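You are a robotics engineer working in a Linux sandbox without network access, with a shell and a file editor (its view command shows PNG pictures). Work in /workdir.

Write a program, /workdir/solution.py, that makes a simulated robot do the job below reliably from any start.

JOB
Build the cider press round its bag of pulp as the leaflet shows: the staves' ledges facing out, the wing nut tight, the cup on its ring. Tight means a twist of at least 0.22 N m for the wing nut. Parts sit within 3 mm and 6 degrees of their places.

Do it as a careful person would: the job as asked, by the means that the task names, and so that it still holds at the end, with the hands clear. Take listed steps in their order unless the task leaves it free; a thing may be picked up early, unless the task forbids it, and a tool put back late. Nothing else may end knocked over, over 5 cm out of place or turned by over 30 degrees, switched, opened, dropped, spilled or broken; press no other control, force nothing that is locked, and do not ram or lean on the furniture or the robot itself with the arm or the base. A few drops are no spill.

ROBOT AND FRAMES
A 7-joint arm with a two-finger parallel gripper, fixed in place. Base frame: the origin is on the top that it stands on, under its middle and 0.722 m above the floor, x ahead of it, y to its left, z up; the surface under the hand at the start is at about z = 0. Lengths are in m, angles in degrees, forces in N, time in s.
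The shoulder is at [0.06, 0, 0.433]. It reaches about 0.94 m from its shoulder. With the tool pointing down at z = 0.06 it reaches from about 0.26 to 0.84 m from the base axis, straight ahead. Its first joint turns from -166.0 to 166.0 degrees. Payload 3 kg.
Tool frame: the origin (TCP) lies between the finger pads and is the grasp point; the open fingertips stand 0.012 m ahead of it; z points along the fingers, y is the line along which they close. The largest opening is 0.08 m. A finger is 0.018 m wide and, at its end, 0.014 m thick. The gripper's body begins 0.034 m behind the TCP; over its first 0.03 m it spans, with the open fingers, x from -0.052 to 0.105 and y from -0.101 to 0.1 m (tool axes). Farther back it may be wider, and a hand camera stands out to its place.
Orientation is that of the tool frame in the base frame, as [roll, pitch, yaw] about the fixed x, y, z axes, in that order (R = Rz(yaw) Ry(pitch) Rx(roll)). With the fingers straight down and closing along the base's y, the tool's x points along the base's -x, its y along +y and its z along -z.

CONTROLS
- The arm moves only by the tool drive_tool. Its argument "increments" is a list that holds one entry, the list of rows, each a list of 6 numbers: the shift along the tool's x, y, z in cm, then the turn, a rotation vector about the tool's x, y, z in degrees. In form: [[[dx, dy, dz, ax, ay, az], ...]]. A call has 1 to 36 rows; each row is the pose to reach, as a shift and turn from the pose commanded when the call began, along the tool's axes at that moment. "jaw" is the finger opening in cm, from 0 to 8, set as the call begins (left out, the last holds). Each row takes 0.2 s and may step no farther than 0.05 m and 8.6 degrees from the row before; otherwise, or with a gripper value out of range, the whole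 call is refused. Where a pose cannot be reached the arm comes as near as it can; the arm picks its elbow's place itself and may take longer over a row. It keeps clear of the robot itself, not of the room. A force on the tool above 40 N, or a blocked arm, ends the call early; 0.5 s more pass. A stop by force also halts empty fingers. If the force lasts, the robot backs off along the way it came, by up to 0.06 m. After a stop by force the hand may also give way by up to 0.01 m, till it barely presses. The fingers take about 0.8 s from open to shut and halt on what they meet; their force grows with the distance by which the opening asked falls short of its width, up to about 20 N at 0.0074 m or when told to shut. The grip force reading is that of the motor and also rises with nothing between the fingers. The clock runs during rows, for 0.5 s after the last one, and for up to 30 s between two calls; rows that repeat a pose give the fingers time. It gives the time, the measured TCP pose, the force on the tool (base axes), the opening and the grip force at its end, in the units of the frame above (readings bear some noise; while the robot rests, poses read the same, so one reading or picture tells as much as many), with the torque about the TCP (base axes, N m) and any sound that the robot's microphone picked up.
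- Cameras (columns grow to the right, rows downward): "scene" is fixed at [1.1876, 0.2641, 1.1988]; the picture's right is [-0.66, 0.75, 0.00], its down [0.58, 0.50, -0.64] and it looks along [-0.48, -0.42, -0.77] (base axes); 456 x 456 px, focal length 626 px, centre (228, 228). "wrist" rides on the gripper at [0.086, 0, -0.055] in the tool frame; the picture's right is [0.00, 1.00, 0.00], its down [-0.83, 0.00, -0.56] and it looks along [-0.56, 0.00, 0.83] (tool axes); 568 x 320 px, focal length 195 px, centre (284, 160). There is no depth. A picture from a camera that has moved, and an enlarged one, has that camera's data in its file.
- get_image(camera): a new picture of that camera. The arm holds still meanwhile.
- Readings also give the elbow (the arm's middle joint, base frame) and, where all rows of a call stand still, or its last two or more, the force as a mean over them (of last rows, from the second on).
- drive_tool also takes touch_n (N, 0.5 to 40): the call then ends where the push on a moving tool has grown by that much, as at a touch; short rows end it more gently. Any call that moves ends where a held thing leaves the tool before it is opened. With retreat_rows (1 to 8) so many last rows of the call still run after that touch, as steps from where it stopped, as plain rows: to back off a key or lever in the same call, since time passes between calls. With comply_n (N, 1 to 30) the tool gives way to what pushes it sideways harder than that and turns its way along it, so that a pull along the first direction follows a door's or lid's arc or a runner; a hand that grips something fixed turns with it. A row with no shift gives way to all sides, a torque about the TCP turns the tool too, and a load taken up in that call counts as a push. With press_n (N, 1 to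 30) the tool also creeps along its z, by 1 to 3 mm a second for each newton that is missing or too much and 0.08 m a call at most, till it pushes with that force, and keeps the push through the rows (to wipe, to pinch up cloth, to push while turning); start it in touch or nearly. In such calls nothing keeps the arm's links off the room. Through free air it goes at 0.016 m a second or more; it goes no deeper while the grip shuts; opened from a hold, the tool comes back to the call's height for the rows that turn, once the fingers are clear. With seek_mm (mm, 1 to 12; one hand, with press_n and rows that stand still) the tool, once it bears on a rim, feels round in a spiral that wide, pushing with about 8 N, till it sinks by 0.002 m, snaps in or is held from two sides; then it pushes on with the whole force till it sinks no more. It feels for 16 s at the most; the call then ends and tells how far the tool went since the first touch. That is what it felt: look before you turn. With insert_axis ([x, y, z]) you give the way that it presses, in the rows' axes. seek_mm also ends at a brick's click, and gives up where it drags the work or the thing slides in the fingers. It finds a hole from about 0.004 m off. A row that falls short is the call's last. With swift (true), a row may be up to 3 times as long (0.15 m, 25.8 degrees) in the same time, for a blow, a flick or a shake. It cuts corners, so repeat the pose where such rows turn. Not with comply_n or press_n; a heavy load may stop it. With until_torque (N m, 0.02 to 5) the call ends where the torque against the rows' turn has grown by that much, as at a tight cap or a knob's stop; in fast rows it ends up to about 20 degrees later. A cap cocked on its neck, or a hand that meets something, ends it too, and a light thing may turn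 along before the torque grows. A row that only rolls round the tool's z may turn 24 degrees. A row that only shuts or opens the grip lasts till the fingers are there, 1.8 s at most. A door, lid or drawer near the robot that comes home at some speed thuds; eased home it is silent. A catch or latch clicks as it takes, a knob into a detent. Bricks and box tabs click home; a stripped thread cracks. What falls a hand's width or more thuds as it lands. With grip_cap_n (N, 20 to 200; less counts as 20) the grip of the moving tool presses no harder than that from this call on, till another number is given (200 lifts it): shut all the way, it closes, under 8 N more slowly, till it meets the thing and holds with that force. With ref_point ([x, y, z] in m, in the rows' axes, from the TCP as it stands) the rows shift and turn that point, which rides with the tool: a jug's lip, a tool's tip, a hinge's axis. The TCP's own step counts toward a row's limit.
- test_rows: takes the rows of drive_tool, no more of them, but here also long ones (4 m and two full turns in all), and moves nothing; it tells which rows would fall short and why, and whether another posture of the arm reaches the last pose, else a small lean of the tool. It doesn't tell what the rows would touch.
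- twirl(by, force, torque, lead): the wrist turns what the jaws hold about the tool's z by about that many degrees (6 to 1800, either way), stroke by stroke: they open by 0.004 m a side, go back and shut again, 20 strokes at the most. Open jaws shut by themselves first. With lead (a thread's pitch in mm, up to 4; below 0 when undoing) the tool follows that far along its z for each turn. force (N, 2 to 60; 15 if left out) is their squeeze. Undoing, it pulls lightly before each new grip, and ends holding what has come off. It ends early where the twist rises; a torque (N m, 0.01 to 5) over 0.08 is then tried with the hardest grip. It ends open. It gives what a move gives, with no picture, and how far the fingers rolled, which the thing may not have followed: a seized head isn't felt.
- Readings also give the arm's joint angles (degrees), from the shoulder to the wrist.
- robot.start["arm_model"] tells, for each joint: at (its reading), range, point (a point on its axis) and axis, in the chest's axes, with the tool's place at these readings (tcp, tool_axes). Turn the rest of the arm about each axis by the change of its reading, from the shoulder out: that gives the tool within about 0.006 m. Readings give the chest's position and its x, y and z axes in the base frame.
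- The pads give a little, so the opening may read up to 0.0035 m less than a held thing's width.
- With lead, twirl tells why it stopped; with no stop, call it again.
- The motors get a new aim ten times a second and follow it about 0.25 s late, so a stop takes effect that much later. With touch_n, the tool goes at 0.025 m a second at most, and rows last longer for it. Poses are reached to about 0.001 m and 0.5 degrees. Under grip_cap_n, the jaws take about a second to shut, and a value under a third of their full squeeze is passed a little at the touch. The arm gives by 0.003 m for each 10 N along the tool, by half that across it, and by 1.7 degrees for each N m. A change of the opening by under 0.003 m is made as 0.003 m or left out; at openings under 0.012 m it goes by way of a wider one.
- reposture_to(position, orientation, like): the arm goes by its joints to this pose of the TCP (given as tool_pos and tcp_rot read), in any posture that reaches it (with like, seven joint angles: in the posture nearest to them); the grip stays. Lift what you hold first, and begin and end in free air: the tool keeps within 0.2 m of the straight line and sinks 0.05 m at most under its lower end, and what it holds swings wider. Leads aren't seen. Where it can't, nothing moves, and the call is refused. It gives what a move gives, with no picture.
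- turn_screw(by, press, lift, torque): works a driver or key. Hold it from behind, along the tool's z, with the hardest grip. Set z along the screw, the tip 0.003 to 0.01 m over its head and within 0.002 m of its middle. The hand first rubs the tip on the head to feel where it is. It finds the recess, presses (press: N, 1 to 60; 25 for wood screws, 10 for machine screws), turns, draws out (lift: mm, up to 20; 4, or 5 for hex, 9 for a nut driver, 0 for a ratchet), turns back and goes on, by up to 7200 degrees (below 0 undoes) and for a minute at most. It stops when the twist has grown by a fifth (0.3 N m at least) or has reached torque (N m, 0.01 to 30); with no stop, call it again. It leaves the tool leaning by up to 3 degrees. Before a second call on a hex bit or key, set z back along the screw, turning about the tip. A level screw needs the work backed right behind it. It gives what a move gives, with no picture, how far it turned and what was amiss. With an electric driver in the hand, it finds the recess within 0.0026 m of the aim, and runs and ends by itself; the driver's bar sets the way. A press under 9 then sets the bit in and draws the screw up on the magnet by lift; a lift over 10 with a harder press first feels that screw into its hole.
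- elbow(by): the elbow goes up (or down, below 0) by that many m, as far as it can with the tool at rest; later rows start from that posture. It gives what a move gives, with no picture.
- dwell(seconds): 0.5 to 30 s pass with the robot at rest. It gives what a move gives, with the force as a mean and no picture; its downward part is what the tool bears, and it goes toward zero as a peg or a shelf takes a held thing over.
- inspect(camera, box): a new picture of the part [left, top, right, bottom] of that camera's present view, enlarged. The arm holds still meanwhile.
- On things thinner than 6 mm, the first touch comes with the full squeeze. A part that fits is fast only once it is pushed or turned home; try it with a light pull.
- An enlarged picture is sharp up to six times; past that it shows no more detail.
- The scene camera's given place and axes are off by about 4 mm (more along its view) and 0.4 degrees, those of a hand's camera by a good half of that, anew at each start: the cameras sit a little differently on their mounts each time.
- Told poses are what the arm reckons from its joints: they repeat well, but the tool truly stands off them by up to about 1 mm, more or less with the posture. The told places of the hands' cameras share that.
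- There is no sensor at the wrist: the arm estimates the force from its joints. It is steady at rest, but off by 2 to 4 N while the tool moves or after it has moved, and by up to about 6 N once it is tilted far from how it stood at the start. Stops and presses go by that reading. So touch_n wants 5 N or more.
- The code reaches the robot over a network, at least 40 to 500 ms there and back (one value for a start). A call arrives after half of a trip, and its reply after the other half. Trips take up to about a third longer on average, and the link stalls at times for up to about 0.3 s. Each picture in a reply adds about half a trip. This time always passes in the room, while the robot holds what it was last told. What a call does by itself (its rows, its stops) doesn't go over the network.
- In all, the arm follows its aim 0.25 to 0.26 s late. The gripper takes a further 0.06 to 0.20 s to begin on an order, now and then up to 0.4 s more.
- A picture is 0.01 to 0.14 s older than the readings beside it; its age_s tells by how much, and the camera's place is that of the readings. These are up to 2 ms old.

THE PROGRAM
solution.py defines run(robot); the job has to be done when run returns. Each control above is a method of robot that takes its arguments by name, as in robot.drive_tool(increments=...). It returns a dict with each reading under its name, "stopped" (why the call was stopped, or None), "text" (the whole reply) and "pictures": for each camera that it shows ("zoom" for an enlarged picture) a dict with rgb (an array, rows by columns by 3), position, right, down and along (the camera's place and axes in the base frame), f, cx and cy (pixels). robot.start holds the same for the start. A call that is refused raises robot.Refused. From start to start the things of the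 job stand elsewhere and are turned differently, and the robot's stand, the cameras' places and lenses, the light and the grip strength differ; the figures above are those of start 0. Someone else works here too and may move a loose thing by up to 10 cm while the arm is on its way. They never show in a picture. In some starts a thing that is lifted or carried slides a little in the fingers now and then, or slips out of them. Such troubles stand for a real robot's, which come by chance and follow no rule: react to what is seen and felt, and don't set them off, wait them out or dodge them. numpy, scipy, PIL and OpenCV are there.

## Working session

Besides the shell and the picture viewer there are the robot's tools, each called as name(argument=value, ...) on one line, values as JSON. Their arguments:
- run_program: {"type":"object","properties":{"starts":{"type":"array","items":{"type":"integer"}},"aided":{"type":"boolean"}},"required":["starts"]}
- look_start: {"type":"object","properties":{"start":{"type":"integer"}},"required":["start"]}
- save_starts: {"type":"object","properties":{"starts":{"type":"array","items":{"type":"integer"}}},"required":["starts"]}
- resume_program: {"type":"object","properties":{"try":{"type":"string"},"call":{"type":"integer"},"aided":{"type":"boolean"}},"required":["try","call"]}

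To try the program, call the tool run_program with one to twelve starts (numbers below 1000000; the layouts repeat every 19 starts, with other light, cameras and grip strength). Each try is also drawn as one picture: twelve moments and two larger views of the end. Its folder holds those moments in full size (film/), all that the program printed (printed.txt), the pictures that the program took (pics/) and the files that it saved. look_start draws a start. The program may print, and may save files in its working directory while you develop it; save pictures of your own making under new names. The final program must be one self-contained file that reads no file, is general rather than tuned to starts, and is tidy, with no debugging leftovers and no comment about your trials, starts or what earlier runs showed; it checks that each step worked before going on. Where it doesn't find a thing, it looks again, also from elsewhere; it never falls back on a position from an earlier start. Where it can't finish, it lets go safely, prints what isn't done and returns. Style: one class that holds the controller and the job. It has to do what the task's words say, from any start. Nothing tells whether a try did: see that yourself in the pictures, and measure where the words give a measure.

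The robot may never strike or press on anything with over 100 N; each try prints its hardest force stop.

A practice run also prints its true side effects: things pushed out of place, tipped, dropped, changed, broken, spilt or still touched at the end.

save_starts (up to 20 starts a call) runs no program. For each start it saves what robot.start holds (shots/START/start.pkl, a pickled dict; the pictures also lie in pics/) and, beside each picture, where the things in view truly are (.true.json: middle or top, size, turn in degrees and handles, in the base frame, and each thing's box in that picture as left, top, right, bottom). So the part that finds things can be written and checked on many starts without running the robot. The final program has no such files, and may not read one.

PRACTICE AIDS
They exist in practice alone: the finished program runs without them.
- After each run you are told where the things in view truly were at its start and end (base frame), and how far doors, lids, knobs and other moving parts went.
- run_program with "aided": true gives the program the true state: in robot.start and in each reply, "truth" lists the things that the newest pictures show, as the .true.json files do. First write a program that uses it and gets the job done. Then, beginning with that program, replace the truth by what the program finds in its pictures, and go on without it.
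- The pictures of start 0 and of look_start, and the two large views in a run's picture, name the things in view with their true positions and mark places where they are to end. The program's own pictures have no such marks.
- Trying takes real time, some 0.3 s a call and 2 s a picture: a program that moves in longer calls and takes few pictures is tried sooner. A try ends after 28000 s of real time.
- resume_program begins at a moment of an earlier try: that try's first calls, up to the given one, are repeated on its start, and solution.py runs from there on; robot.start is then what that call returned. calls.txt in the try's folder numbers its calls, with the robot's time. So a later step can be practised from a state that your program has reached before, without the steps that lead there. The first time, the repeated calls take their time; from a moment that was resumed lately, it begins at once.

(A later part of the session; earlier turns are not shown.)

View /workdir/runs/047_start143/film.png

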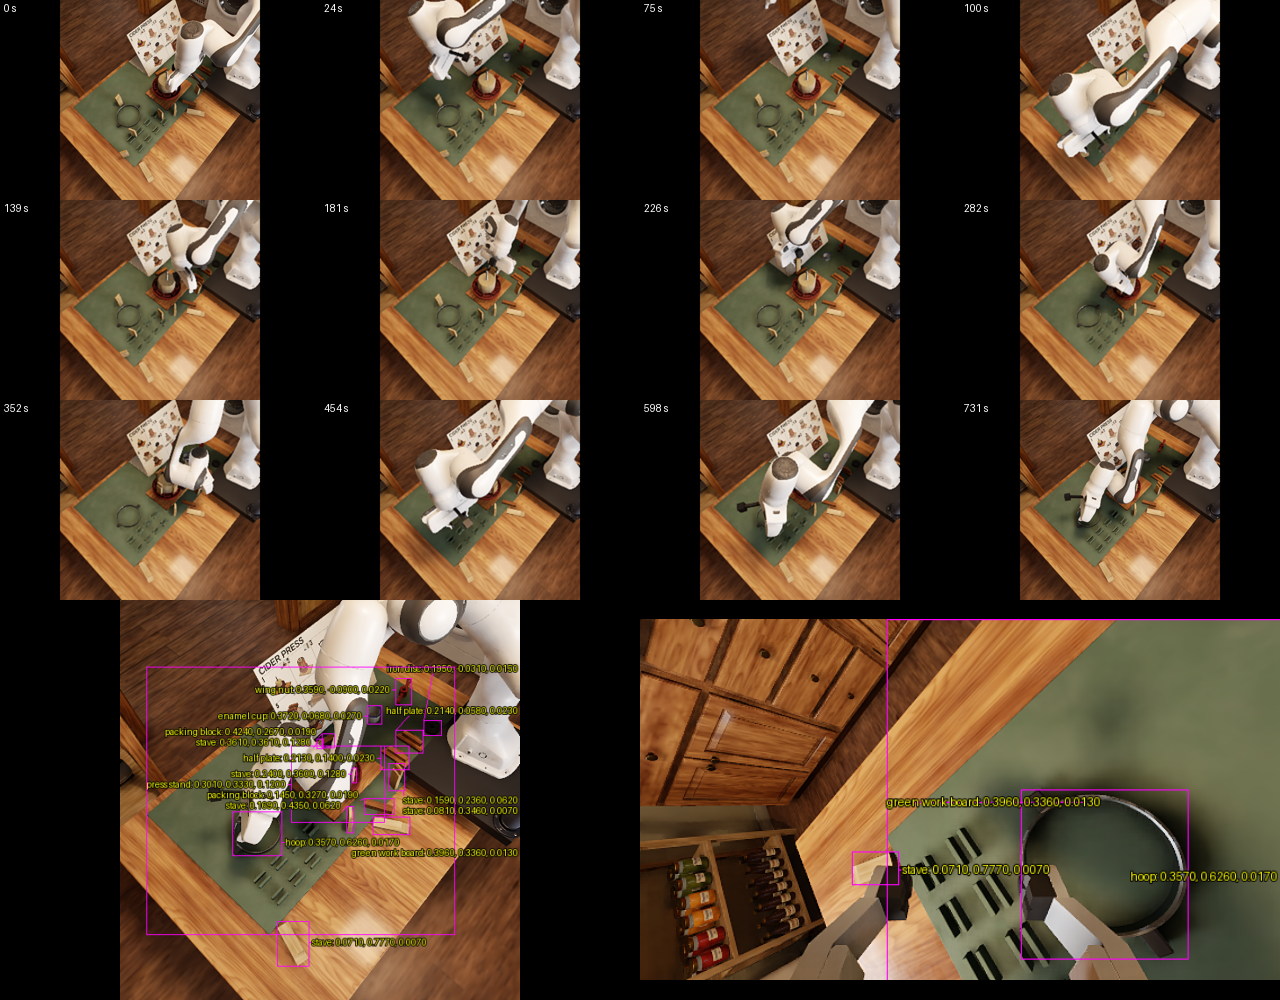

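```bash
cd /workdir; sed -n 162,188p runs/047_start143/log.txt | cut -c1-300; sed -n 150,349p dev/p5_find.py
```

```text
== 339 stave seat [159.5 235.3   9. ][ 0.   0.  74.9] grip [11.5  0.  72. ][180.  10.   0.] [ 59.  37.  17. 138. 147. -19.  30.] [-14.  30.  47. 147. -41.  19. -66.] 1.0 cpu 90
   swing off 8.57 [ 38.  -2.  49. 150. 147. -27.  29.] [ 46.  -2.  40. 150. 147. -27.  30.] None
    round half plate [0.21 0.17 0.01] [0.0013, 1.18] 0.78 70.33
  confirm stave [159.  236.6   9. ][ 0.   0.  72.9] moved [0.0014, 2.0] support 0.8 51.64
   [view 47]
  confirm stave [158.8 232.3   9. ][ 0.   0.  73.7] moved [0.0043, 0.75] support 0.81 95.07
   [view 48]
Setback: a part was not where it had been.
    round block [0.15 0.33 0.01] [0.0012, 0.19] 0.73 52.41
    round block [0.43 0.27 0.01] [0.0011, 0.11] 0.79 52.08
    round stave [0.13 0.37 0.01] [0.0014, 0.25] 0.76 72.6
    round stave [0.17 0.43 0.01] [0.0024, 1.11] 0.51 34.9
stave [] [[0.67, False], [0.28, False], [0.19, False], [0.23, False], [0.29, False], [0.37, False], [0.08, False], [0.22, False], [0.07, False], [0.16, False], [0.25, False], [0.27, False], [0.07, False]]
  search stave 4 []
   [view 49]
   [view 50]
   [view 51]
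   [view 52]
   swing off 3.41 [ 96.  13.  -5. 113. -22.  88.  19.] [ 99.  13.  -9. 113. -21.  88.  18.] None
    round block [0.14 0.33 0.01] [0.0004, 0.14] 0.74 49.73
    round block [0.43 0.27 0.01] [0.0015, 0.31] 0.59 52.98
    round stave [0.13 0.37 0.01] [0.0005, 0.27] 0.73 72.03
    round stave [0.17 0.43 0.01] [0.0019, 1.24] 0.67 89.0
stave [] [[0.76, False], [0.2, False], [0.29, False], [0.26, False], [0.2, False], [0.27, False], [0.29, False], [0.06, False], [0.36, False], [0.04, False], [0.21, False], [0.25, False], [0.27, False]]
  search stave 4 []
   [view 53]
   [view 54]
        points = points[((points > other.shape.low) & (points < other.shape.high)).all(1) & (other.name != "mat" or points[:, 2] > 0.012)]
        if np.sum(depth_in(other.shape, points).min(1, initial=0.0) < -depth) > 0.04 * min(len(a.shape.core), len(b.shape.core)):
            return True
    return False


def on_brink(thing, mat):
    """Whether the thing lies over the mat's edge or the rack, where it may be tilted."""
    corners = carry(thing.pose, thing.shape.corners)
    rack = (np.abs(carry(inverse(mat.pose), corners)[:, :2] - (0.28, 0.18)) < (0.13, 0.06)).all(1)
    return rack.any() or ground(mat, corners, 0.003).max() > ground(mat, corners, -0.003).min()


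def at_pedestal(thing):
    """Whether the thing would be on or under the robot's own stand, whose edges are easily mistaken for a part's."""
    shape, middle = SHAPES["pedestal"], middle_of(thing)
    return ((middle > shape.low - 0.012) & (middle < shape.high + 0.012))[:2].all()


def spun(thing, axis, degrees):
    """A thing like this one, turned about one of its own axes through its middle."""
    middle = pose(thing.shape.centre)
    return make_thing(thing.name, thing.pose @ middle @ turn(axis, degrees) @ inverse(middle))


def likenesses(thing):
    """The thing, and the ways round that a stave can be mistaken for."""
    flips = [] if thing.name != "stave" else [Z] if thing.pose[2, 2] > 0.97 else [X, Y, Z]
    return [thing, *[spun(thing, axis, 180) for axis in flips]]


def sinking(thing, mat):
    """How far the thing reaches into the ground."""
    points = carry(thing.pose, thing.shape.skin)
    return (ground(mat, points, -0.004) - points[:, 2]).max()


def grounded(thing, mat):
    """Takes the small errors of tilt and height out of the fit of a part that rests on the ground."""
    at = pose(middle_of(thing)) @ squared(thing.pose) @ pose(-thing.shape.centre)
    if np.linalg.norm(carry(at, thing.shape.corners) - corners_of(thing), axis=1).max() > 0.002:
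        at = thing.pose
    lift = sinking(make_thing(thing.name, at), mat)
    if abs(lift) < 0.003 and thing.name != "stand":
        thing.pose = shift(z=lift) @ at
    return thing


def examine(guess, views, known, mat, rng, bias=1.0):
    """The best fit of a part that was proposed at about that pose; another way round must beat it by the bias."""
    best = refit(make_thing(guess.name, guess.pose), views, known, leeway(2.5, 0.7, 0.3, 5), rng)
    if on_brink(guess, mat) or best.support < SURE:
        tilted = refit(make_thing(guess.name, guess.pose), views, known, leeway(4, 5, 7, 6), rng)
        best = tilted if tilted.support > 1.15 * best.support and sinking(tilted, mat) < 0.002 else best
    if best.support > POSSIBLE and best.name == "stave":
        fits = [refit(t, views, known, leeway(1.5, 1, 1.5, 3), rng) for t in likenesses(best)]
        log_likeness(fits, views)
        best = max(fits, key=lambda t: t.support * (bias if t is best else 1))
    return grounded(best, mat)


def find_parts(wanted, views, cells, known, mat, rng):
    """Finds, over the cells, as many as it can of the wanted parts (name: count)."""
    planes, found = edge_planes(views, cells, mat), []
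    for name, count in wanted.items():
        taken, fits = [*known, *found], []
        for view in views:
            view.mask = unexplained(view, taken)
        for score, at in propose(name, PARTS[name][1], planes, cells, 30):
            thing = make_thing(name, shift(z=ground(mat, carry(at, SHAPES[name].centre))) @ at)
            enough = len(best_apart(fits, count, CERTAIN)) == count
            if len(fits) > 2 * count + 10 or (enough and score < fits[-1].score - 0.03):
                break
            if not any(overlap(thing, t) for t in taken):
                fit = examine(thing, views, taken, mat, rng)
                fit.score = fits[-1].score if enough else score
                fits += [fit] * (not any(overlap(fit, t) for t in taken))
        chosen = best_apart(fits, count, LIKELY)
        log(name, [round(t.support, 2) for t in chosen], [(round(t.support, 2), any(overlap(t,c) for c in chosen)) for t in fits if not any(t is c for c in chosen)])
        found += chosen
    return found


def best_apart(fits, count, least):
    """The best borne out of the fits, no two of them in one place."""
    chosen = []
    for thing in sorted(fits, key=lambda t: -t.support):
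        if len(chosen) < count and thing.support > least and not at_pedestal(thing):
            chosen += [thing] * (not any(overlap(thing, t) for t in chosen))
    return chosen


def unexplained(view, known):
    """A mask of the pixels that lie neither on an edge of a known thing nor on the leaflet or the robot's stand."""
    eye, pixels = view.pose[:3, 3], np.stack(np.meshgrid(*[np.arange(2, n, 4) for n in view.size]), -1)
    rays = np.insert((pixels.reshape(-1, 2) - view.centre) / view.f, 2, 1, axis=1) @ view.pose[:3, :3].T
    mask = in_sight(view, eye + rays * (0.03 - eye[2]) / rays[:, 2:], [t for t in known if t.name not in PARTS])
    mask = cv2.resize(np.float32(mask).reshape(pixels.shape[:2]), view.size)
    for thing in known:
        shape = thing.shape
        seen = showing(shape, carry(inverse(thing.pose), eye))
        seen[seen] = in_sight(view, carry(thing.pose, shape.mid[seen]), known)
        ends = carry(thing.pose, np.stack([shape.mid - shape.half, shape.mid + shape.half], 1)[seen])
        cv2.polylines(mask, np.int32(project(view, ends).round()), False, 0, 5)
    return mask


def agreement(shape, pieces, axes, middles, volume):
    """For many poses at once, how well those edge pieces of the shape lie on the edges in the volume."""
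    def turned(vectors):
        return (np.float32(axes) @ np.float32(vectors[pieces]).T).transpose(1, 0, 2)

    voxels = (turned(shape.mid - shape.centre) + np.float32(middles).T[..., None]) / VOXEL[:, None, None]
    edges = volume.reshape(-1, 3).take(np.ravel_multi_index(np.int32(voxels + 0.5), volume.shape[:3], "clip"), 0)
    (x, y, z), up1, up2 = turned(unit(shape.half)), turned(shape.n1)[2], turned(shape.n2)[2]
    weight = np.clip(np.where(shape.sharp[pieces], 0.45 + np.maximum(up1, up2), 1 - np.abs(up1 + up2)), 0, 1)
    along = edges[..., 0] * (x * x - y * y) + edges[..., 1] * 2 * x * y + edges[..., 2] * z * z
    return np.sum(weight * np.sqrt(np.maximum(along, 0)), 1) / (weight.sum(1) + 4)


def swarm(shape, volume, rng, count):
    """Poses by chance, as axes and middles, each with one edge piece of the shape on a strong edge in the volume."""
    odds = np.maximum(np.hypot(volume[..., 0], volume[..., 1]), volume[..., 2]).ravel().astype(float) ** 3 + 1e-12
    voxels = np.unravel_index(rng.choice(len(odds), count, p=odds / odds.sum()), volume.shape[:3])
    yaw = np.arctan2(volume[voxels][:, 1], volume[voxels][:, 0]) / 2 + np.pi * rng.integers(2, size=count)
    angles = np.c_[yaw, rng.uniform(-1.5, 1.5, count) * rng.random(count) ** 2, rng.uniform(0, 2 * np.pi, count)]
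    along, side, piece = unit(shape.half), unit(np.cross(shape.half, shape.n1)), rng.integers(len(shape.mid), size=count)
    axes = Rotation.from_euler("ZYX", angles).as_matrix() @ np.stack([along, side, np.cross(along, side)], 1)[piece]
    return axes, np.transpose(voxels) * VOXEL - np.einsum("nij,nj->ni", axes, (shape.mid - shape.centre)[piece])


def leaders(scores, middles, each, total):
    """The indices of the best scores, but only so many from each region."""
    order = np.argsort(-scores)[:50 * total]
    regions = (middles[order] // 0.03) @ (1, 100, 10000)
    grouped = np.argsort(regions, kind="stable")
    ranks = np.arange(len(order)) - np.searchsorted(regions[grouped], regions[grouped])
    return order[np.sort(grouped[ranks < each])[:total]]


def propose_fallen(name, views, cells, height, known, rng):
    """Poses in any attitude, up to that height, at which the part would explain edges that nothing else does."""
    shape = SHAPES[name]
    volume = np.stack([edge_field(views, cells, z, True).transpose(1, 0, 2) for z in np.arange(0, height, LEVEL)], 2)
    volume = np.pad(np.float32(volume[1:-1, 1:-1, 1:]), [(1, 1)] * 3 + [(0, 0)])
    soft, odds = gaussian_filter(volume, (1, 1, 0.6, 0)), np.linalg.norm(shape.half, axis=1) * (0.5 + shape.sharp)
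    pieces = rng.choice(len(odds), min(len(odds), 90), False, odds / odds.sum())
    frame, earlier = pose(cells[0, 0]) @ turn(Z, bearing(cells[0, 1] - cells[0, 0])), []
    props = np.concatenate([carry(inverse(frame) @ t.pose, t.shape.marks) for t in known if t.name in PARTS or t.name == "stand"])
    axes, middles = swarm(shape, volume, rng, 1000000)
    lowest = middles[:, 2] + np.concatenate([(some @ (shape.corners - shape.centre).T).min(1) for some in np.split(axes[:, 2], 20)])
    propped = (lowest > -0.008) & (lowest < 0.033)
    propped[lowest > 0.033] = cKDTree(props).query(middles[lowest > 0.033], distance_upper_bound=shape.radius)[0] < 1
    axes, middles = axes[propped], middles[propped]
    scores = np.concatenate([agreement(shape, pieces[:40], *some, soft) for some in zip(np.array_split(axes, 60), np.array_split(middles, 60))])
    for each, total, step, field in ((60, 6000, 3, soft), (25, 2500, 2, soft), (12, 1200, 1.4, soft), (8, 800, 1, volume), (6, 600, 0.7, volume)):
        best = leaders(scores, middles, each, total)
        axes, middles, scores = axes[best], middles[best], np.zeros(len(best))
        for twists in np.linspace(0, 1.4, 20)[:, None, None] * rng.normal(0, step * MM, (20, len(best), 6)):
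            tried = Rotation.from_rotvec(1.6 * twists[:, 3:] / shape.radius).as_matrix() @ axes, middles + twists[:, :3]
            score = agreement(shape, pieces, *tried, field)
            better, scores = score > scores, np.maximum(score, scores)
            axes[better], middles[better] = tried[0][better], tried[1][better]
    for k in leaders(scores, middles, 4, 400):
        at = frame @ pose(middles[k], axes[k]) @ pose(-shape.centre)
        if all(np.percentile(skin.query(carry(at, shape.marks))[0], 90) > 0.006 for skin in earlier):
            earlier.append(cKDTree(carry(at, shape.skin)))
            yield at


def righted(thing):
    """The thing, in that one of the ways round in which it looks the same that is most nearly upright."""
    step = {"block": 90, "disc": 180, "hoop": 180}.get(thing.name, 360)
    at = max((spun(thing, X, a).pose for a in range(0, 360, step)), key=lambda at: at[2, 2])
    thing.pose = at @ turn(Z, bearing(at[2]) * (thing.name in ROUND))
    return thing


def find_lost(name, guesses, views, cells, height, known, mat, rng):
    """The three best fits of a lost part: at the guesses, in its plain rests or, failing these, lying anyhow."""
    def borne(thing, slack=0.008):
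        depth, behind = sinking(thing, mat), carry(inverse(mat.pose), middle_of(thing))[1] < 0.01 - MAT_SIZE[1] / 2
        return not behind and depth < slack and (depth > -slack or clearance(thing.shape, thing.pose, clutter) < slack)

    def fits_in(thing):
        return borne(thing, 0.006) and not any(overlap(thing, other, 0.0025) for other in known)

    clutter = make_clutter([t for t in known if t.name != "pedestal"])
    fits = find_parts({name: 1}, views, cells, known, mat, rng)
    fits += [t for t in (examine(make_thing(name, at), views, known, mat, rng) for at in guesses)
             if not any(overlap(t, other) for other in known if other.name == name)]
    if views and name != "stand" and not best_apart(fits, 1, CERTAIN):
        overturned = propose(name, OVERTURNED.get(name, []), edge_planes(views, cells, mat), cells, 30)[:20]
        fallen = [make_thing(name, shift(z=ground(mat, carry(at, SHAPES[name].centre))) @ at) for _, at in overturned]
        fallen += islice(filter(borne, (make_thing(name, at) for at in propose_fallen(name, views, cells, height, known, rng))), 80)
        fallen = list(filter(fits_in, [refit(t, views, known, leeway(3, 3, 4, 4), rng) for t in fallen]))
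        fallen = [refit(spun(t, axis, a), views, known, leeway(2, 2, 4, 3), rng)
                  for t in best_apart(fallen, 5, POSSIBLE) for axis, a in ((X, 0), (X, 180), (Z, -15), (Z, 15))]
        fits += [examine(righted(t), views, known, mat, rng) for t in best_apart(filter(fits_in, fallen), 3, POSSIBLE)]
    return [righted(t) for t in best_apart(filter(borne, fits), 3, POSSIBLE)]
```

```bash
cd /workdir; sed -n 846,912p runs/047_start135/log.txt | cut -c1-250; grep -n "CERTAIN, \|POSSIBLE, \|^CERTAIN\|^POSSIBLE" dev/p*.py | head -3
```

```text
  stand moved [ 0.52  0.45 -0.13 -0.   -0.05 -7.2 ] support 0.43 166.4
   [view 250]
   [view 251]
  in seat [ -0.   -0.2 206.3][  -0.3   -0.4 -138.8] [0.44, 0.4, 0.78, 0.39, 0.38, 0.34, 0.32, 0.24, 0.24, 0.31, 0.29, 0.42] 71.68
    lag 28.58 True 1 0
## state 15 time 1381.8 cpu 197
== 1382 slide [ 0.  0. 26.][-180.   30.  -40.] 0.06 [  67.   40.   30.  118.  -45.   63. -186.]
   swing off 4.31 [ 106.  -17.  -23.  135.  -61.   71. -134.] [ 110.  -18.  -27.  135.  -62.   72. -133.] None
  confirm cup [ 96.8 460.9  20.8][ -0.6  -2.2 175.4] moved [0.0123, 3.98] support 0.31 63.9
   [view 252]
Setback: a part was not where it had been.
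cup [] [[0.09, False], [0.1, False], [0.09, False], [0.09, False], [0.06, False], [0.13, False], [0.09, False], [0.1, False], [0.09, False], [0.1, False]]
  search cup 3 [['[ 96.1 465.8  22.2][-0.  -1.7 17.1]', 0.78]]
   [view 253]
   [view 254]
   [view 255]
== 1397 cup seat [ 96.1 465.8  22.2][-0.  -1.7 17.1] grip [ 0.  0. 26.][180.  30.  80.] [  93.   44.   -5.  116.   -3.   50. -186.] [  89.   38.    4.  130.  -34.   42. -186.] 1.0 cpu 215
   swing off 3.81 [  90.   38.   -1.  109.   -5.   63. -184.] [  94.   38.   -5.  109.   -3.   63. -186.] None
  confirm cup [ 97.  467.8  24.8][-0.3 -1.9 12.5] moved [0.0034, 4.63] support 0.86 65.53
   [view 256]
  confirm cup [ 97.  467.7  24.7][-0.4 -1.9 10.7] moved [0.0001, 1.88] support 0.89 128.74
   [view 257]
  feel None short [-0.81 -0.63 -0.72] force [0.8 1.6 2.2]
  gripped 0.0506 0.052 40.3 [0.7 1.5 2.2]
  STOP 1426.7 stopped in row 5: the held thing left the tool; the commanded pose is now the measured one 0.0109 [-0.3  1.6  0.5]
Setback: the cup slipped out of the fingers.
   swing off 5.66 [  93.    6.  -23.  115.    2.   74. -138.] [  98.    6.  -29.  115.    2.   74. -138.] None
cup [] [[0.06, False], [0.09, False], [0.1, False], [0.09, False], [0.09, False], [0.08, False], [0.09, False]]
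  search cup 3 [['[ 95.6 464.7  22.1][-0.  -2.1  2. ]', 0.82]]
   [view 258]
   [view 259]
   [view 260]
== 1436 cup seat [ 95.6 464.7  22.1][-0.  -2.1  2. ] grip [ 0.  0. 26.][180.  30. 100.] [  92.   44.   -3.  116.   -8.   50. -186.] [  89.   38.    4.  130.  -34.   42. -186.] 1.0 cpu 245
   swing off 3.9 [  88.   38.    2.  109.  -10.   63. -184.] [  91.   38.   -1.  109.   -8.   63. -186.] None
  confirm cup [ 96.5 466.1  24.2][-0.1 -2.1 -0. ] moved [0.0027, 1.98] support 0.86 65.81
   [view 261]
  confirm cup [ 96.6 466.2  24.2][-0.2 -2.   1.7] moved [0.0002, 1.74] support 0.9 128.43
   [view 262]
  feel None short [-0.34  0.33  1.32] force [1.9 1.6 0.3]
  gripped 0.0517 0.052 39.6 [0.  0.4 0.5]
  held cup change [-0.11  0.02 -0.35 -0.88 -0.02 -3.02] support [0.77, 0.77] 31.49 0.0517
   [view 263]
  drop seat caution 1.0 room 0.0097 [  89.   38.    4.  130.  -33.   42. -186.]
  held cup change [ 0.    0.08 -0.04  0.98  0.56  1.4 ] support [0.75, 0.76] 31.49 0.0517
   [view 264]
  stand moved [  0.55   0.16  -0.05   0.29  -0.22 -11.71] support 0.32 195.5
   [view 265]
  held cup change [-0.03  0.03 -0.06  1.02  0.51  1.41] support [0.77, 0.83] 31.5 0.0517
   [view 266]
  line up [-0.94  0.44  0.82] [0.15 0.05 0.01]
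  held cup change [ 0.02 -0.01  0.01 -0.04  0.15 -0.14] support [0.77, 0.83] 31.5 0.0517
   [view 267]
  line up [-0.06 -0.61 -0.35] [-0.22 -0.08  0.05]
  held cup change [-0.01 -0.01  0.01 -0.29 -0.14 -0.34] support [0.77, 0.83] 31.49 0.0517
   [view 268]
  line up [-0.25  0.24 -0.03] [-0.01  0.03 -0.26]
  feel None short [-0.1   0.46 -0.18] force [-1.4  1.4 -0.8]
  feel stopped in row 7: TOUCH short [0.4  0.57 3.71] force [-0.7  1.2  0.5]
  seated? [ 0.4   0.57 -0.29] 0 0
  STOP 1502.4 stopped in row 3: the force on the tool passed its limit at 40 N (the readings are from after the stop); the commanded pose is now the measured one 0.0596 [0.9 0.1 0.7]
Setback: the hand did not get where it was to go: stopped in row 3: the force on the tool passed its limit at 40 N (the readings are from after the stop); the commanded pose is now the measured one.
== 1505 cup DRAG [ 68.9 406.4  22.8][-1.  -1.8 30. ] to [  6.3 395.   80.4][172.  -24.7 -40.3] 0.08 [ 64.  35.  29. 138. -43.  44.  -6.] 1.0
  confirm cup [ 65.7 411.8  23.3][-14.   -7.8  30.5] moved [0.0062, 14.3] support 0.31 57.85
   [view 269]
Setback: a part was not where it had been.
   swing off 3.63 [101. -32.  -7. 153. -18.  66.  22.] [105. -33. -10. 153. -20.  66.  24.] None
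cup [] [[0.09, False], [0.09, False], [0.13, False], [0.1, False], [0.12, False], [0.1, False], [0.07, False], [0.09, False], [0.07, False], [0.05, False], [0.09, False]]
dev/p5_find.py:9:CERTAIN, SURE, LIKELY, POSSIBLE = 0.7, 0.6, 0.42, 0.3
```

```bash
cd /workdir; cat dev/p7_plan.py
```

```text
    # ------------------------------------------------------------ choosing grips

    def station(self, name, ways, grip, clutter, seated):
        """How the hand can serve a part at the end of one of its ways: come or go open, go or come loaded."""
        tool = ways[0][-1] @ grip.pose
        if tool[2, 2] > (-0.3 if self.held else -0.45) or not clears_part(name, grip):
            return None
        least, options = self.caution * (1.3 if seated else 2.5) * MM, []
        for play in (0.002, 0.004) if seated else (0.0035, 0.006, 0.01):
            opening = min(grip.width + 2 * play, 0.08)
            room = self.hand_room(tool, opening, clutter, 70)
            if room < least:
                break
            options.append((0.006 / room + (0.002 if seated else 0.006) / play, opening, room))
        if not options or not len(self.postures(tool)):
            return None
        cost, opening, room = min(options)
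        cost += 2 * (1 + tool[2, 2]) + 2 * (seated and name == "stave" and grip.pose[0, 0] < 0)
        for rank, way in enumerate(ways):
            parts = [twisted(a, twist_between(a, b) * share) for a, b in zip(way, way[1:])
                     for share in np.linspace(0, 0.9, max(4, int(np.linalg.norm((a - b)[:2, 3]) / 0.01)))]
            if any(self.hand_room(at @ grip.pose, grip.width, clutter) < least for at in parts):
                continue
            if name != "cup" and seated or self.lifts_clear(name, parts, way[-1], clutter):
                for back in (0.1, 0.06):
                    joints = self.reach(clutter, tool @ shift(z=-back), tool, *[at @ grip.pose for at in way[-2::-1]])
                    if joints is not None:
                        cost += self.strain(joints).max() + 0.3 * rank + 5 * (0.1 - back)
                        return Record(way=way, opening=opening, room=room, back=back, joints=joints, cost=cost)
        return None

    def reach(self, clutter, *tools):
        """The easiest postures that take the tool through those poses, from the first in free air."""
        shunned = any(np.less(gap(tool, other), (0.02, 12)).all() for tool in tools for other in self.shunned)
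        if not shunned and self.air(tools[0][None], clutter)[0] > 0.01 * self.caution - 0.014:
            joints = self.postures(*tools)
            for row in joints[:len(joints) * 3 // 4 + 1:len(joints) // 16 + 1]:
                if self.arm_room(row, clutter).min() > 0.01 * self.caution:
                    return row
        return None

    def lifts_clear(self, name, poses, rest, clutter):
        least = min(clearance(SHAPES[name], rest, clutter) - MM, 0.004)
        return all(clearance(SHAPES[name], at, clutter) >= least for at in poses)

    def ways_to(self, at, grip):
        """Ways by which a loose part can come down to that pose, or be lifted from it; a stretched arm draws it in."""
        back, out = -(at @ grip.pose)[:3, 2] * (X + Y), (at[:3, 3] - SHOULDER) * (X + Y)
        inward = [-0.11 * unit(out) + 0.11 * Z] * int(np.linalg.norm(out) > 0.72)
        raised = [[pose(step) @ at, at] for step in [*inward, 0.13 * Z, 0.07 * Z]]
        return raised + [[pose(0.1 * back + 0.09 * Z) @ at, pose(0.05 * back + 0.012 * Z) @ at, shift(z=0.008) @ at, at]]

    def served(self, name, site, grip, clutter):
        key = (site.pose @ grip.pose + 1).round(4).tobytes()
        if key not in site.stations:
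            site.stations[key] = self.station(name, site.ways or self.ways_to(site.pose, grip), grip, clutter, bool(site.seat))
        return site.stations[key]

    def best_move(self, name, start, goals, clutter):
        """The best grip and ways to take a part from its start to one of the goals."""
        best, tried = None, 0
        for grip in grips_for(name):
            if best and (tried > 30 or grip.cost + 2 > best.cost):
                break
            if goals[0].seat and not grip.final:
                continue
            pick = self.served(name, start, grip, clutter)
            for goal in goals if pick else ():
                if best and grip.cost + pick.cost + 0.9 > best.cost:
                    break
                drop = self.served(name, goal, grip, clutter)
                if drop and (not best or grip.cost + pick.cost + drop.cost < best.cost):
                    best = Record(grip=grip, pick=pick, drop=drop, goal=goal, cost=grip.cost + pick.cost + drop.cost)
            tried += bool(pick and best)
        return best

    def chain(self, name, start, levels, clutter):
        """The first of the moves that take a part through one site of each level, with the cost of the worst."""
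        stages = levels[0]
        while stages:
            move = self.best_move(name, start, stages, clutter)
            if not move or len(levels) == 1:
                return move
            after = self.chain(name, move.goal, levels[1:], clutter)
            if after and after.pick.cost < 5:
                move.cost = max(move.cost, after.cost)
                return move
            stages = [stage for stage in stages if stage.stations is not move.goal.stations]
        return None

    def free_spot(self, thing, clutter):
        """A level, handy place with room all round, to set a part down and grip it anew."""
        spots = lattice(self.mat.pose @ shift(0, 0.1), 0.46, 0.33, 0.02).reshape(-1, 3)
        border = 0.1 if thing.name == "hoop" else 0.06
        spots = spots[ground(self.mat, spots, border) == ground(self.mat, spots, -border)]
        spots[:, 2] = ground(self.mat, spots)
        near, near_tall = (cKDTree(clutter.marks[:2, clutter.marks[2] > height].T).query(spots[:, :2])[0] for height in (-1, 0.06))
        room = np.minimum(np.minimum(near, near_tall - 0.05), 0.12)
        reach = np.linalg.norm((spots - SHOULDER)[:, :2], axis=1)
        merit = room - 2 * np.maximum(border + 0.01 - room, 0) - 3 * (reach - 0.52) ** 2
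        return spots[np.argmax(merit + self.random.normal(0, 0.005 / self.caution, len(spots)))]

    def stages(self, thing, seat, spot, attitude):
        """Sites for the part at that spot, at all turns."""
        rest, stations = resting(thing.shape, attitude), {}
        if thing.name in ROUND and abs(attitude[2, 2]) > 0.7:
            return [site(pose(spot) @ rest @ twin, stations=stations) for twin in seat.twins]
        return [site(pose(spot) @ turn(Z, yaw) @ rest) for yaw in range(0, 360, 30)]

    def seats(self, seat):
        """Sites for a part in its seat, each way round that it fits."""
        stand, stations = self.stand.pose, {}
        return [site(stand @ seat.pose @ twin, [[stand @ at @ twin for at in way] for way in seat.ways], seat, stations)
                for twin in seat.twins]

    def plan_drop(self, goal, seat):
        """How to put the part down as it lies in the fingers: at the goal if that can be done, else on a free spot."""
        part, clutter = self.held, self.clutter()
        grip = Record(pose=inverse(self.hold), width=self.grip.width, clear=True)
        choices = [] if not goal else [self.seats(seat)] if goal.seat else [[site(shift(z=h) @ goal.pose)] for h in (0, 0.002)]
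        for height, attitude in product((0, 0.002, 0.006), (UPRIGHT, squared(part.pose))):
            choices.append(self.stages(part, seat, self.free_spot(part, clutter) + height * Z, attitude))
        for sites, self.caution in product(choices, (1.0, 0.6, 0.3)):
            drops = [Record(**vars(drop), goal=place) for place in sites
                     for drop in [self.station(part.name, place.ways or self.ways_to(place.pose, grip), grip, clutter,
                                               bool(place.seat))] if drop]
            for drop in sorted(drops, key=lambda d: d.cost + np.abs(d.joints[-1] - self.joints).max() / 300)[:2]:
                if self.route(self.joints, drop.joints[-1], clutter):
                    return drop
        return None

    def plan(self, things, seat, last=None):
        """The next move toward filling the seat, and the part that it is for.

        A part goes straight to the seat if it can, else by way of free spots, else it is first tipped up or brought clear.
        What the last move was meant to make possible is tried first.
        """
        name, rounds = seat.name, [(things, caution, (0, 1, 1, 2)) for caution in (1.0, 0.6, 0.3)]
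        if last and last.goal and not last.goal.seat:
            rounds = [([last.thing], caution, (0, 1, 1)[:2 * last.depth - 1]) for caution in (1.0, 0.6)] + rounds
        elif last and not last.goal:
            rounds = [([last.thing], caution, (0, 1, 1, 2)) for caution in (1.0, 0.6)] + rounds
        for parts, self.caution, depths in rounds:
            seats, clutter = self.seats(seat), self.clutter(*parts)
            easiest = min((grip.cost + drop.cost for grip in grips_for(name) if grip.final for goal in seats[:4]
                           for drop in [self.served(name, goal, grip, clutter)] if drop), default=None)
            if easiest is None:
                continue
            starts = [(thing, site(thing.pose), self.clutter(thing)) for thing in parts]
            options = []
            for depth, (thing, start, clutter) in product(depths, starts):
                spot, attitudes = self.free_spot(thing, clutter), [squared(thing.pose), UPRIGHT][2 - depth:]
                levels = [self.stages(thing, seat, spot, attitude) for attitude in attitudes]
                move = self.chain(name, start, [*levels, seats], clutter)
                if move:
                    move.thing, move.depth, move.cost = thing, depth, move.cost + 2.5 * depth
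                    options.append(move)
                    if move.cost < easiest + 5 + 2.5 * depth:
                        break
            if options:
                return min(options, key=lambda option: option.cost)
            for thing, _, clutter in starts:
                move = self.plan_tip(thing, clutter)
                if not move and parts is things:
                    shifted = last and last.goal and gap(last.goal.pose, thing.pose)[0] < 0.03
                    move = not shifted and self.plan_shift(thing, seat, clutter) or self.plan_drag(thing, clutter)
                if move:
                    return move
        raise Impasse(f"there is no way to bring a {name} to its place")

    def plan_slide(self, at, clutter):
        """The best grip and way to slide the cup from that pose on the board onto its ring."""
        home, slides, self.caution = pose((self.stand.pose @ LEAFLET[-1].pose - at)[:3, 3]) @ at, [], 1.0
        for grip in grips_for("cup"):
            if grip.final and (len(slides) < 20 or grip.cost < slides[0].grip.cost + 1):
                above = at @ grip.pose @ shift(z=-0.08) @ inverse(grip.pose)
                slide = self.station("cup", [[above, at, home]], grip, clutter, True)
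                if slide and self.hand_room(at @ grip.pose, slide.opening, clutter, 70) > 0.003:
                    slides.append(Record(**vars(slide), grip=grip))
        return min(slides, key=lambda slide: slide.cost + slide.grip.cost, default=None)

    def plan_tip(self, thing, clutter):
        """A move that sets an overturned part down at such a lean that it falls toward upright when let go."""
        shape, start, spot = thing.shape, site(thing.pose), self.free_spot(thing, clutter)
        leans = () if thing.name == "stave" else range(10, int(angle(thing.pose[:3, 2], Z)) - 20, 5)
        for lean, axis in product(leans, (Y, -Y, X, -X)):
            rests = [resting(shape, turn(axis, lean + more)) for more in (-5, 0, 7)]
            if np.diff([carry(rest, shape.skin.mean(0))[2] for rest in rests]).min() > 0:
                sites = [site(pose(spot + 0.004 * Z) @ turn(Z, yaw) @ rests[1]) for yaw in range(0, 360, 30)]
                move = self.best_move(thing.name, start, sites, clutter)
                if move:
                    move.thing, move.depth = thing, 1
                    return move
        return None

    def plan_shift(self, thing, seat, clutter):
        """A move that takes a part, lying as it does, to a free spot."""
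        sites = self.stages(thing, seat, self.free_spot(thing, clutter), squared(thing.pose))
        move = self.best_move(thing.name, site(thing.pose), sites, clutter)
        return move and Record(**vars(move), thing=thing, depth=1)

    def cramp(self, name, at, clutter):
        """A rough measure of how much stands in the way of the plainest grips on a part at that pose."""
        grips = [grip for grip in grips_for(name) if at[2, :3] @ grip.pose[:3, 2] < -0.85]
        counts = [np.sum(gaps_to(hand_shape(round(grip.width / MM) + 8, 70), at @ grip.pose, clutter.marks) < 0.008)
                  for grip in grips[::len(grips) // 14 + 1]]
        return np.sqrt(min(counts, default=0)) + 40 * max(0.28 - np.linalg.norm((at[:3, 3] - SHOULDER)[:2]), 0)

    def slides(self, name, at, clutter):
        """The free ways for a part over the ground, as lists of motions, each with whether it turns."""
        middle, corners = carry(at, SHAPES[name].centre), SHAPES[name].corners
        level = ground(self.mat, middle, -0.01)
        for toward, speed, twist in product(range(0, 360, 30), (0.015, 0.005), (0,) if name in ROUND else (0, -12, 12)):
            motions = []
            for k in range(9 if twist or speed > 0.01 else 0):
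                motion = pose(middle + k * speed * heading(toward)) @ turn(Z, k * twist) @ pose(-middle)
                if (ground(self.mat, carry(motion, middle), -0.01) < level
                        or ground(self.mat, carry(motion @ at, corners)).max() > ground(self.mat, carry(at, corners)).max()
                        or not self.lifts_clear(name, [motion @ at], at, clutter)):
                    break
                motions.append(motion)
            yield motions, bool(twist)

    def settled(self, name, at, clutter):
        """The pose, or the level one that a leaning part takes there if nothing props it up any more."""
        shape, middle = SHAPES[name], carry(at, SHAPES[name].centre)
        rest = pose(middle * (X + Y) + ground(self.mat, middle) * Z) @ resting(shape, squared(at))
        propped = gap(at, rest)[1] < 2 or on_brink(make_thing(name, rest), self.mat) or clearance(shape, rest, clutter) < 0
        return at if propped else rest

    def drags(self, name, at, clutter):
        """The drags that the arm can make, each with the best hold for it."""
        holds = []
        for tool, opening, firm in presses(name, at, int(1000 / self.caution ** 2), self.random):
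            room = self.hand_room(tool, opening, clutter, 70)
            joints = self.reach(clutter, tool @ shift(z=-0.08), tool) if room > 0.004 * self.caution and len(holds) < 150 else None
            if joints is not None:
                holds.append((0.01 / room + self.strain(joints).max() + 3 * (1 + tool[2, 2]) - firm, tool, opening, firm))
        holds.sort(key=lambda hold: hold[0])
        for motions, turns in self.slides(name, at, clutter):
            done = 1
            for _, tool, opening, _ in [hold for hold in holds if hold[3] or not turns][:25]:
                tools = list(takewhile(lambda t: self.hand_room(t, opening, clutter, 70) > 0.004 * self.caution,
                                       (motion @ tool for motion in motions)))
                joints = None
                while len(tools) > done and joints is None:
                    joints = self.reach(clutter, tool @ shift(z=-0.08), tool, tools[len(tools) // 2], tools[-1])
                    tools = tools[:-2] if joints is None else tools
                for k in range(done, len(tools)):
                    end = self.settled(name, motions[k] @ at, clutter)
                    yield Record(goal=None, tools=tools[:k + 1], opening=opening, end=end, joints=joints)
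                done = max(done, len(tools))
                if done >= len(motions):
                    break

    def plan_drag(self, thing, clutter):
        """The first of the drags that bring a cramped part to where it can be gripped."""
        name, untried = thing.name, [(0, thing.pose, None)]
        for _ in range(5):
            if not untried:
                break
            _, at, first = untried.pop(0)
            options = [(self.cramp(name, drag.end, clutter) + 0.2 * len(drag.tools)
                        + on_brink(make_thing(name, drag.end), self.mat), drag.end, first or drag)
                       for drag in self.drags(name, at, clutter)]
            for _, end, drag in sorted(options, key=lambda option: option[0])[:25]:
                picks = (self.served(name, site(end), grip, clutter) for grip in grips_for(name)[::3])
                if any(pick and pick.cost < 4 / self.caution for pick in picks):
                    drag.thing = thing
                    return drag
            untried = sorted([option for option in untried + options if np.greater(gap(option[1], at), (0.025, 20)).any()],
                             key=lambda option: option[0])
        return None
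```

```bash
cd /workdir; export OMP_NUM_THREADS=1 OPENBLAS_NUM_THREADS=1; sed -n 660,850p runs/047_start135/log.txt | grep "stand moved\|lag\|nudged" | cut -c1-130 | tail -42; python3 dev/t_views.py 047_start135 2 1 250 252 265 268
```

```text
    lag -0.43 False 0 0
  stand moved [-1.54 -0.74 -0.14  0.22 -0.07 11.87] support 0.81 121.22
    lag -0.85 False 0 0
  stand moved [-0.61 -0.06  0.08 -0.11  0.1   7.26] support 0.76 122.2
    lag -0.55 False 0 0
  stand moved [-1.12 -0.54 -0.05 -0.04 -0.01  9.08] support 0.77 122.29
    lag -0.73 False 0 0
  stand moved [-0.13 -0.72  0.02  0.11  0.07 -2.64] support 0.75 135.92
    lag -0.34 True 0 0
    nudged [0.1  0.1  0.03] 0.0286
  stand moved [-0.03  0.31  0.34  0.33  0.12  0.79] support 0.7 167.64
    lag -0.21 True 0 0
    nudged [-0.13 -0.43  0.1 ] 0.0286
  stand moved [-0.06  0.16 -0.26 -0.15 -0.08 -0.37] support 0.69 162.9
    lag 0.0964 True 0 0
    nudged [-0.05 -0.27  0.17] 0.0286
  stand moved [ 0.11 -0.16  0.1  -0.24 -0.1   5.86] support 0.7 159.39
    lag -0.12 True 0 0
    nudged [-0.28 -0.06  0.18] 0.0286
  stand moved [-0.27 -0.07  0.23  0.11  0.47  4.12] support 0.68 166.91
    lag -0.37 True 0 0
    nudged [ 0.34 -0.02  0.1 ] 0.0286
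  stand moved [ 0.05 -0.2   0.14 -0.09 -0.22 -1.39] support 0.73 164.18
    lag 0.0543 True 0 0
    nudged [0.17 0.03 0.11] 0.0286
  stand moved [-0.14  0.38 -0.09 -0.08  0.03  2.07] support 0.72 168.36
    lag 0.38 True 0 0
    nudged [-0.02 -0.01  0.16] 0.0286
  stand moved [-0.07 -0.1   0.03  0.11  0.06 -4.11] support 0.69 162.83
    lag -0.0319 True 0 0
    nudged [ 0.2  -0.25  0.15] 0.0283
  stand moved [ 0.17  0.24 -0.05 -0.14 -0.05 -0.24] support 0.69 162.0
    lag 0.29 True 0 0
    nudged [ 0.51 -0.04 -0.03] 0.0286
  stand moved [-0.03 -0.1   0.09  0.16 -0.08  3.05] support 0.69 163.75
    lag -0.42 True 0 0
    nudged [-0.11 -0.31  0.91] 0.0294
  stand moved [ 0.34  0.19 -0.34  0.21  0.67 -4.62] support 0.51 166.35
    lag 5.8 True 0 0
    nudged [-0.43 -0.16 -0.04] 0.0294
  stand moved [ 0.52  0.45 -0.13 -0.   -0.05 -7.2 ] support 0.43 166.4
    lag 28.58 True 1 0
```

View /workdir/pics/views.png

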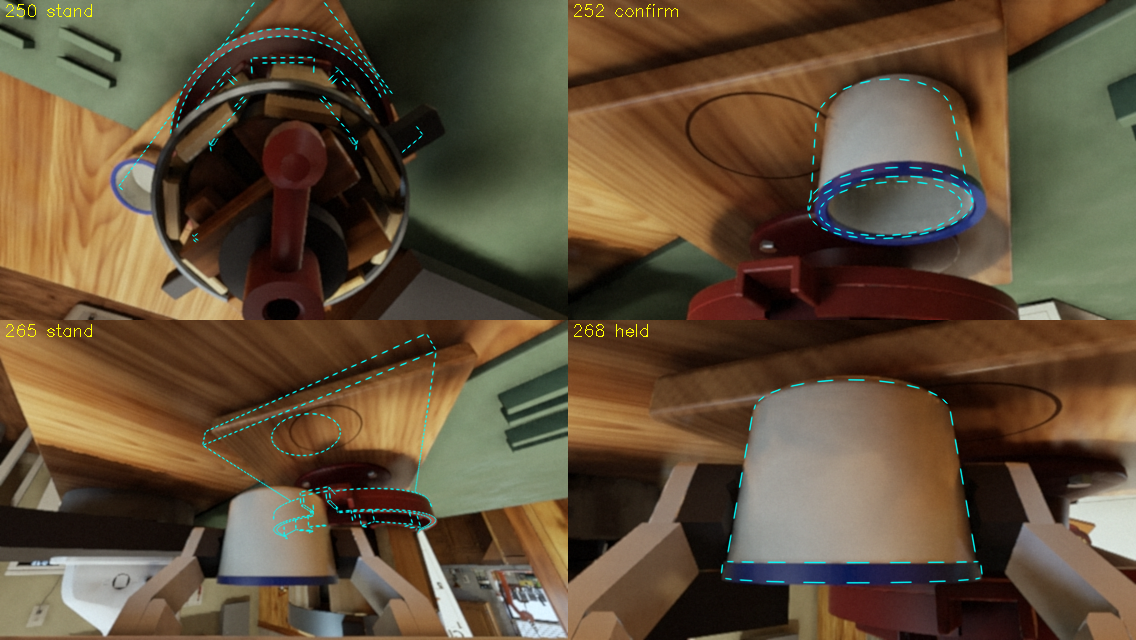

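```bash
cd /workdir; python3 - <<'E'
import glob,re,numpy as np
S=[]
for f in sorted(glob.glob('runs/04[37]_start*/log.txt')):
    s=[(float(m[1]),float(m[2])) for m in re.finditer(r'stand moved .* support (\S+) (\S+)',open(f).read())]
    s=np.array([x for x in s if x[1]>=25]); S.append(s)
    print(f[5:17],len(s),np.percentile(s[:,0],[0,2,10,50]).round(2),(s[:,0]<0.55).sum())
E
for s in 141 142; do echo == $s; grep -n -B7 -A3 "passed its limit" runs/047_start$s/log.txt | grep -v "view " | cut -c1-220; done
```

```text
043_start117 100 [0.5  0.57 0.73 0.83] 1
043_start118 87 [0.68 0.7  0.78 0.83] 0
043_start123 88 [0.73 0.74 0.79 0.85] 0
043_start124 86 [0.66 0.71 0.74 0.82] 0
043_start125 124 [0.75 0.77 0.81 0.85] 0
043_start126 94 [0.62 0.65 0.74 0.84] 0
043_start127 29 [0.75 0.77 0.82 0.87] 0
043_start128 85 [0.72 0.74 0.78 0.85] 0
043_start129 87 [0.7  0.76 0.78 0.83] 0
043_start130 89 [0.64 0.69 0.73 0.8 ] 0
043_start131 96 [0.46 0.6  0.67 0.81] 1
043_start132 110 [0.64 0.75 0.81 0.85] 0
047_start133 97 [0.51 0.58 0.65 0.8 ] 1
047_start134 83 [0.63 0.65 0.69 0.78] 0
047_start135 97 [0.21 0.32 0.52 0.71] 14
047_start136 28 [0.82 0.82 0.82 0.84] 0
047_start137 90 [0.6  0.64 0.69 0.78] 0
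047_start138 88 [0.66 0.68 0.73 0.81] 0
047_start139 96 [0.75 0.78 0.79 0.85] 0
047_start140 96 [0.63 0.66 0.72 0.8 ] 0
047_start141 86 [0.67 0.71 0.74 0.82] 0
047_start142 102 [0.64 0.74 0.77 0.85] 0
047_start143 16 [0.66 0.66 0.67 0.71] 0
047_start144 92 [0.69 0.76 0.81 0.87] 0
== 141
786-    aside [-0.93  0.02  0.  ]
787-  stand moved [-0.26 -0.02 -0.2   0.24 -0.3  -0.29] support 0.83 193.76
790-  in seat [  0.8   0.7 209.2][ 0.  -0.4 47.9] [0.78, 0.4, 0.4, 0.26, 0.29, 0.23, 0.27, 0.27, 0.37, 0.34, 0.36, 0.34] 69.47
791-    lag 0.15 False 0 0
792-  feel None short [-0.01 -0.81  0.29] force [ 1.8 -1.6  2.7]
793:  STOP 1508.1 stopped in row 1: the force on the tool passed its limit at 40 N (the readings are from after the stop); the commanded pose is now the measured one 0.0284 [ 1.6 -0.2  2. ]
794-    wound False [ 1.8 -0.6  1.4] [-0.11  0.16 -0.31] 99.8 0.0288
795-    aside [-0.94 -0.12  0.  ]
796-  stand moved [ 0.29 -0.03 -0.07 -0.04  0.06  0.68] support 0.82 191.68
== 142
569-   swing off 7.39 [-24.   7.  -1. 111. -11.  86. -79.] [-31.   7.   6. 110. -12.  87. -78.] None
570-   swing off 7.2 [-113.   -2.   64.  146.    2.   45.   -5.] [-120.   -3.   71.  147.    4.   44.   -6.] None
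571-  confirm block [ 300.3 -279.3    9. ][ 0.   0.  44.3] moved [0.0003, 0.0708] support 0.86 36.59
573-  confirm block [ 300.4 -279.3    9. ][ 0.   0.  44.2] moved [0.0001, 0.0572] support 0.91 73.67
575-  feel stopped in row 23: TOUCH short [ 0.34 -1.37  5.42] force [-2.2  0.5  1. ]
576:  STOP 884.6 stopped in row 3: the force on the tool passed its limit at 40 N (the readings are from after the stop); the commanded pose is now the measured one 0.05 [-1.4 -0.2  0.5]
577:  dragged stopped in row 3: the force on the tool passed its limit at 40 N (the readings are from after the stop); the commanded pose is now the measured one [-1.4 -0.2  0.5]
578-  confirm block [ 300.4 -279.3    9. ][ 0.   0.  44.1] moved [0.0005, 1.12] support 0.83 36.55
580-== 886 block DRAG [ 300.4 -279.3    9. ][ 0.   0.  44.1] to [ 317.8 -259.7   42.4][180.   10.  110.1] 0.05 [ 27.  63. -50. 144. 120.  42. -78.] 1.0
```

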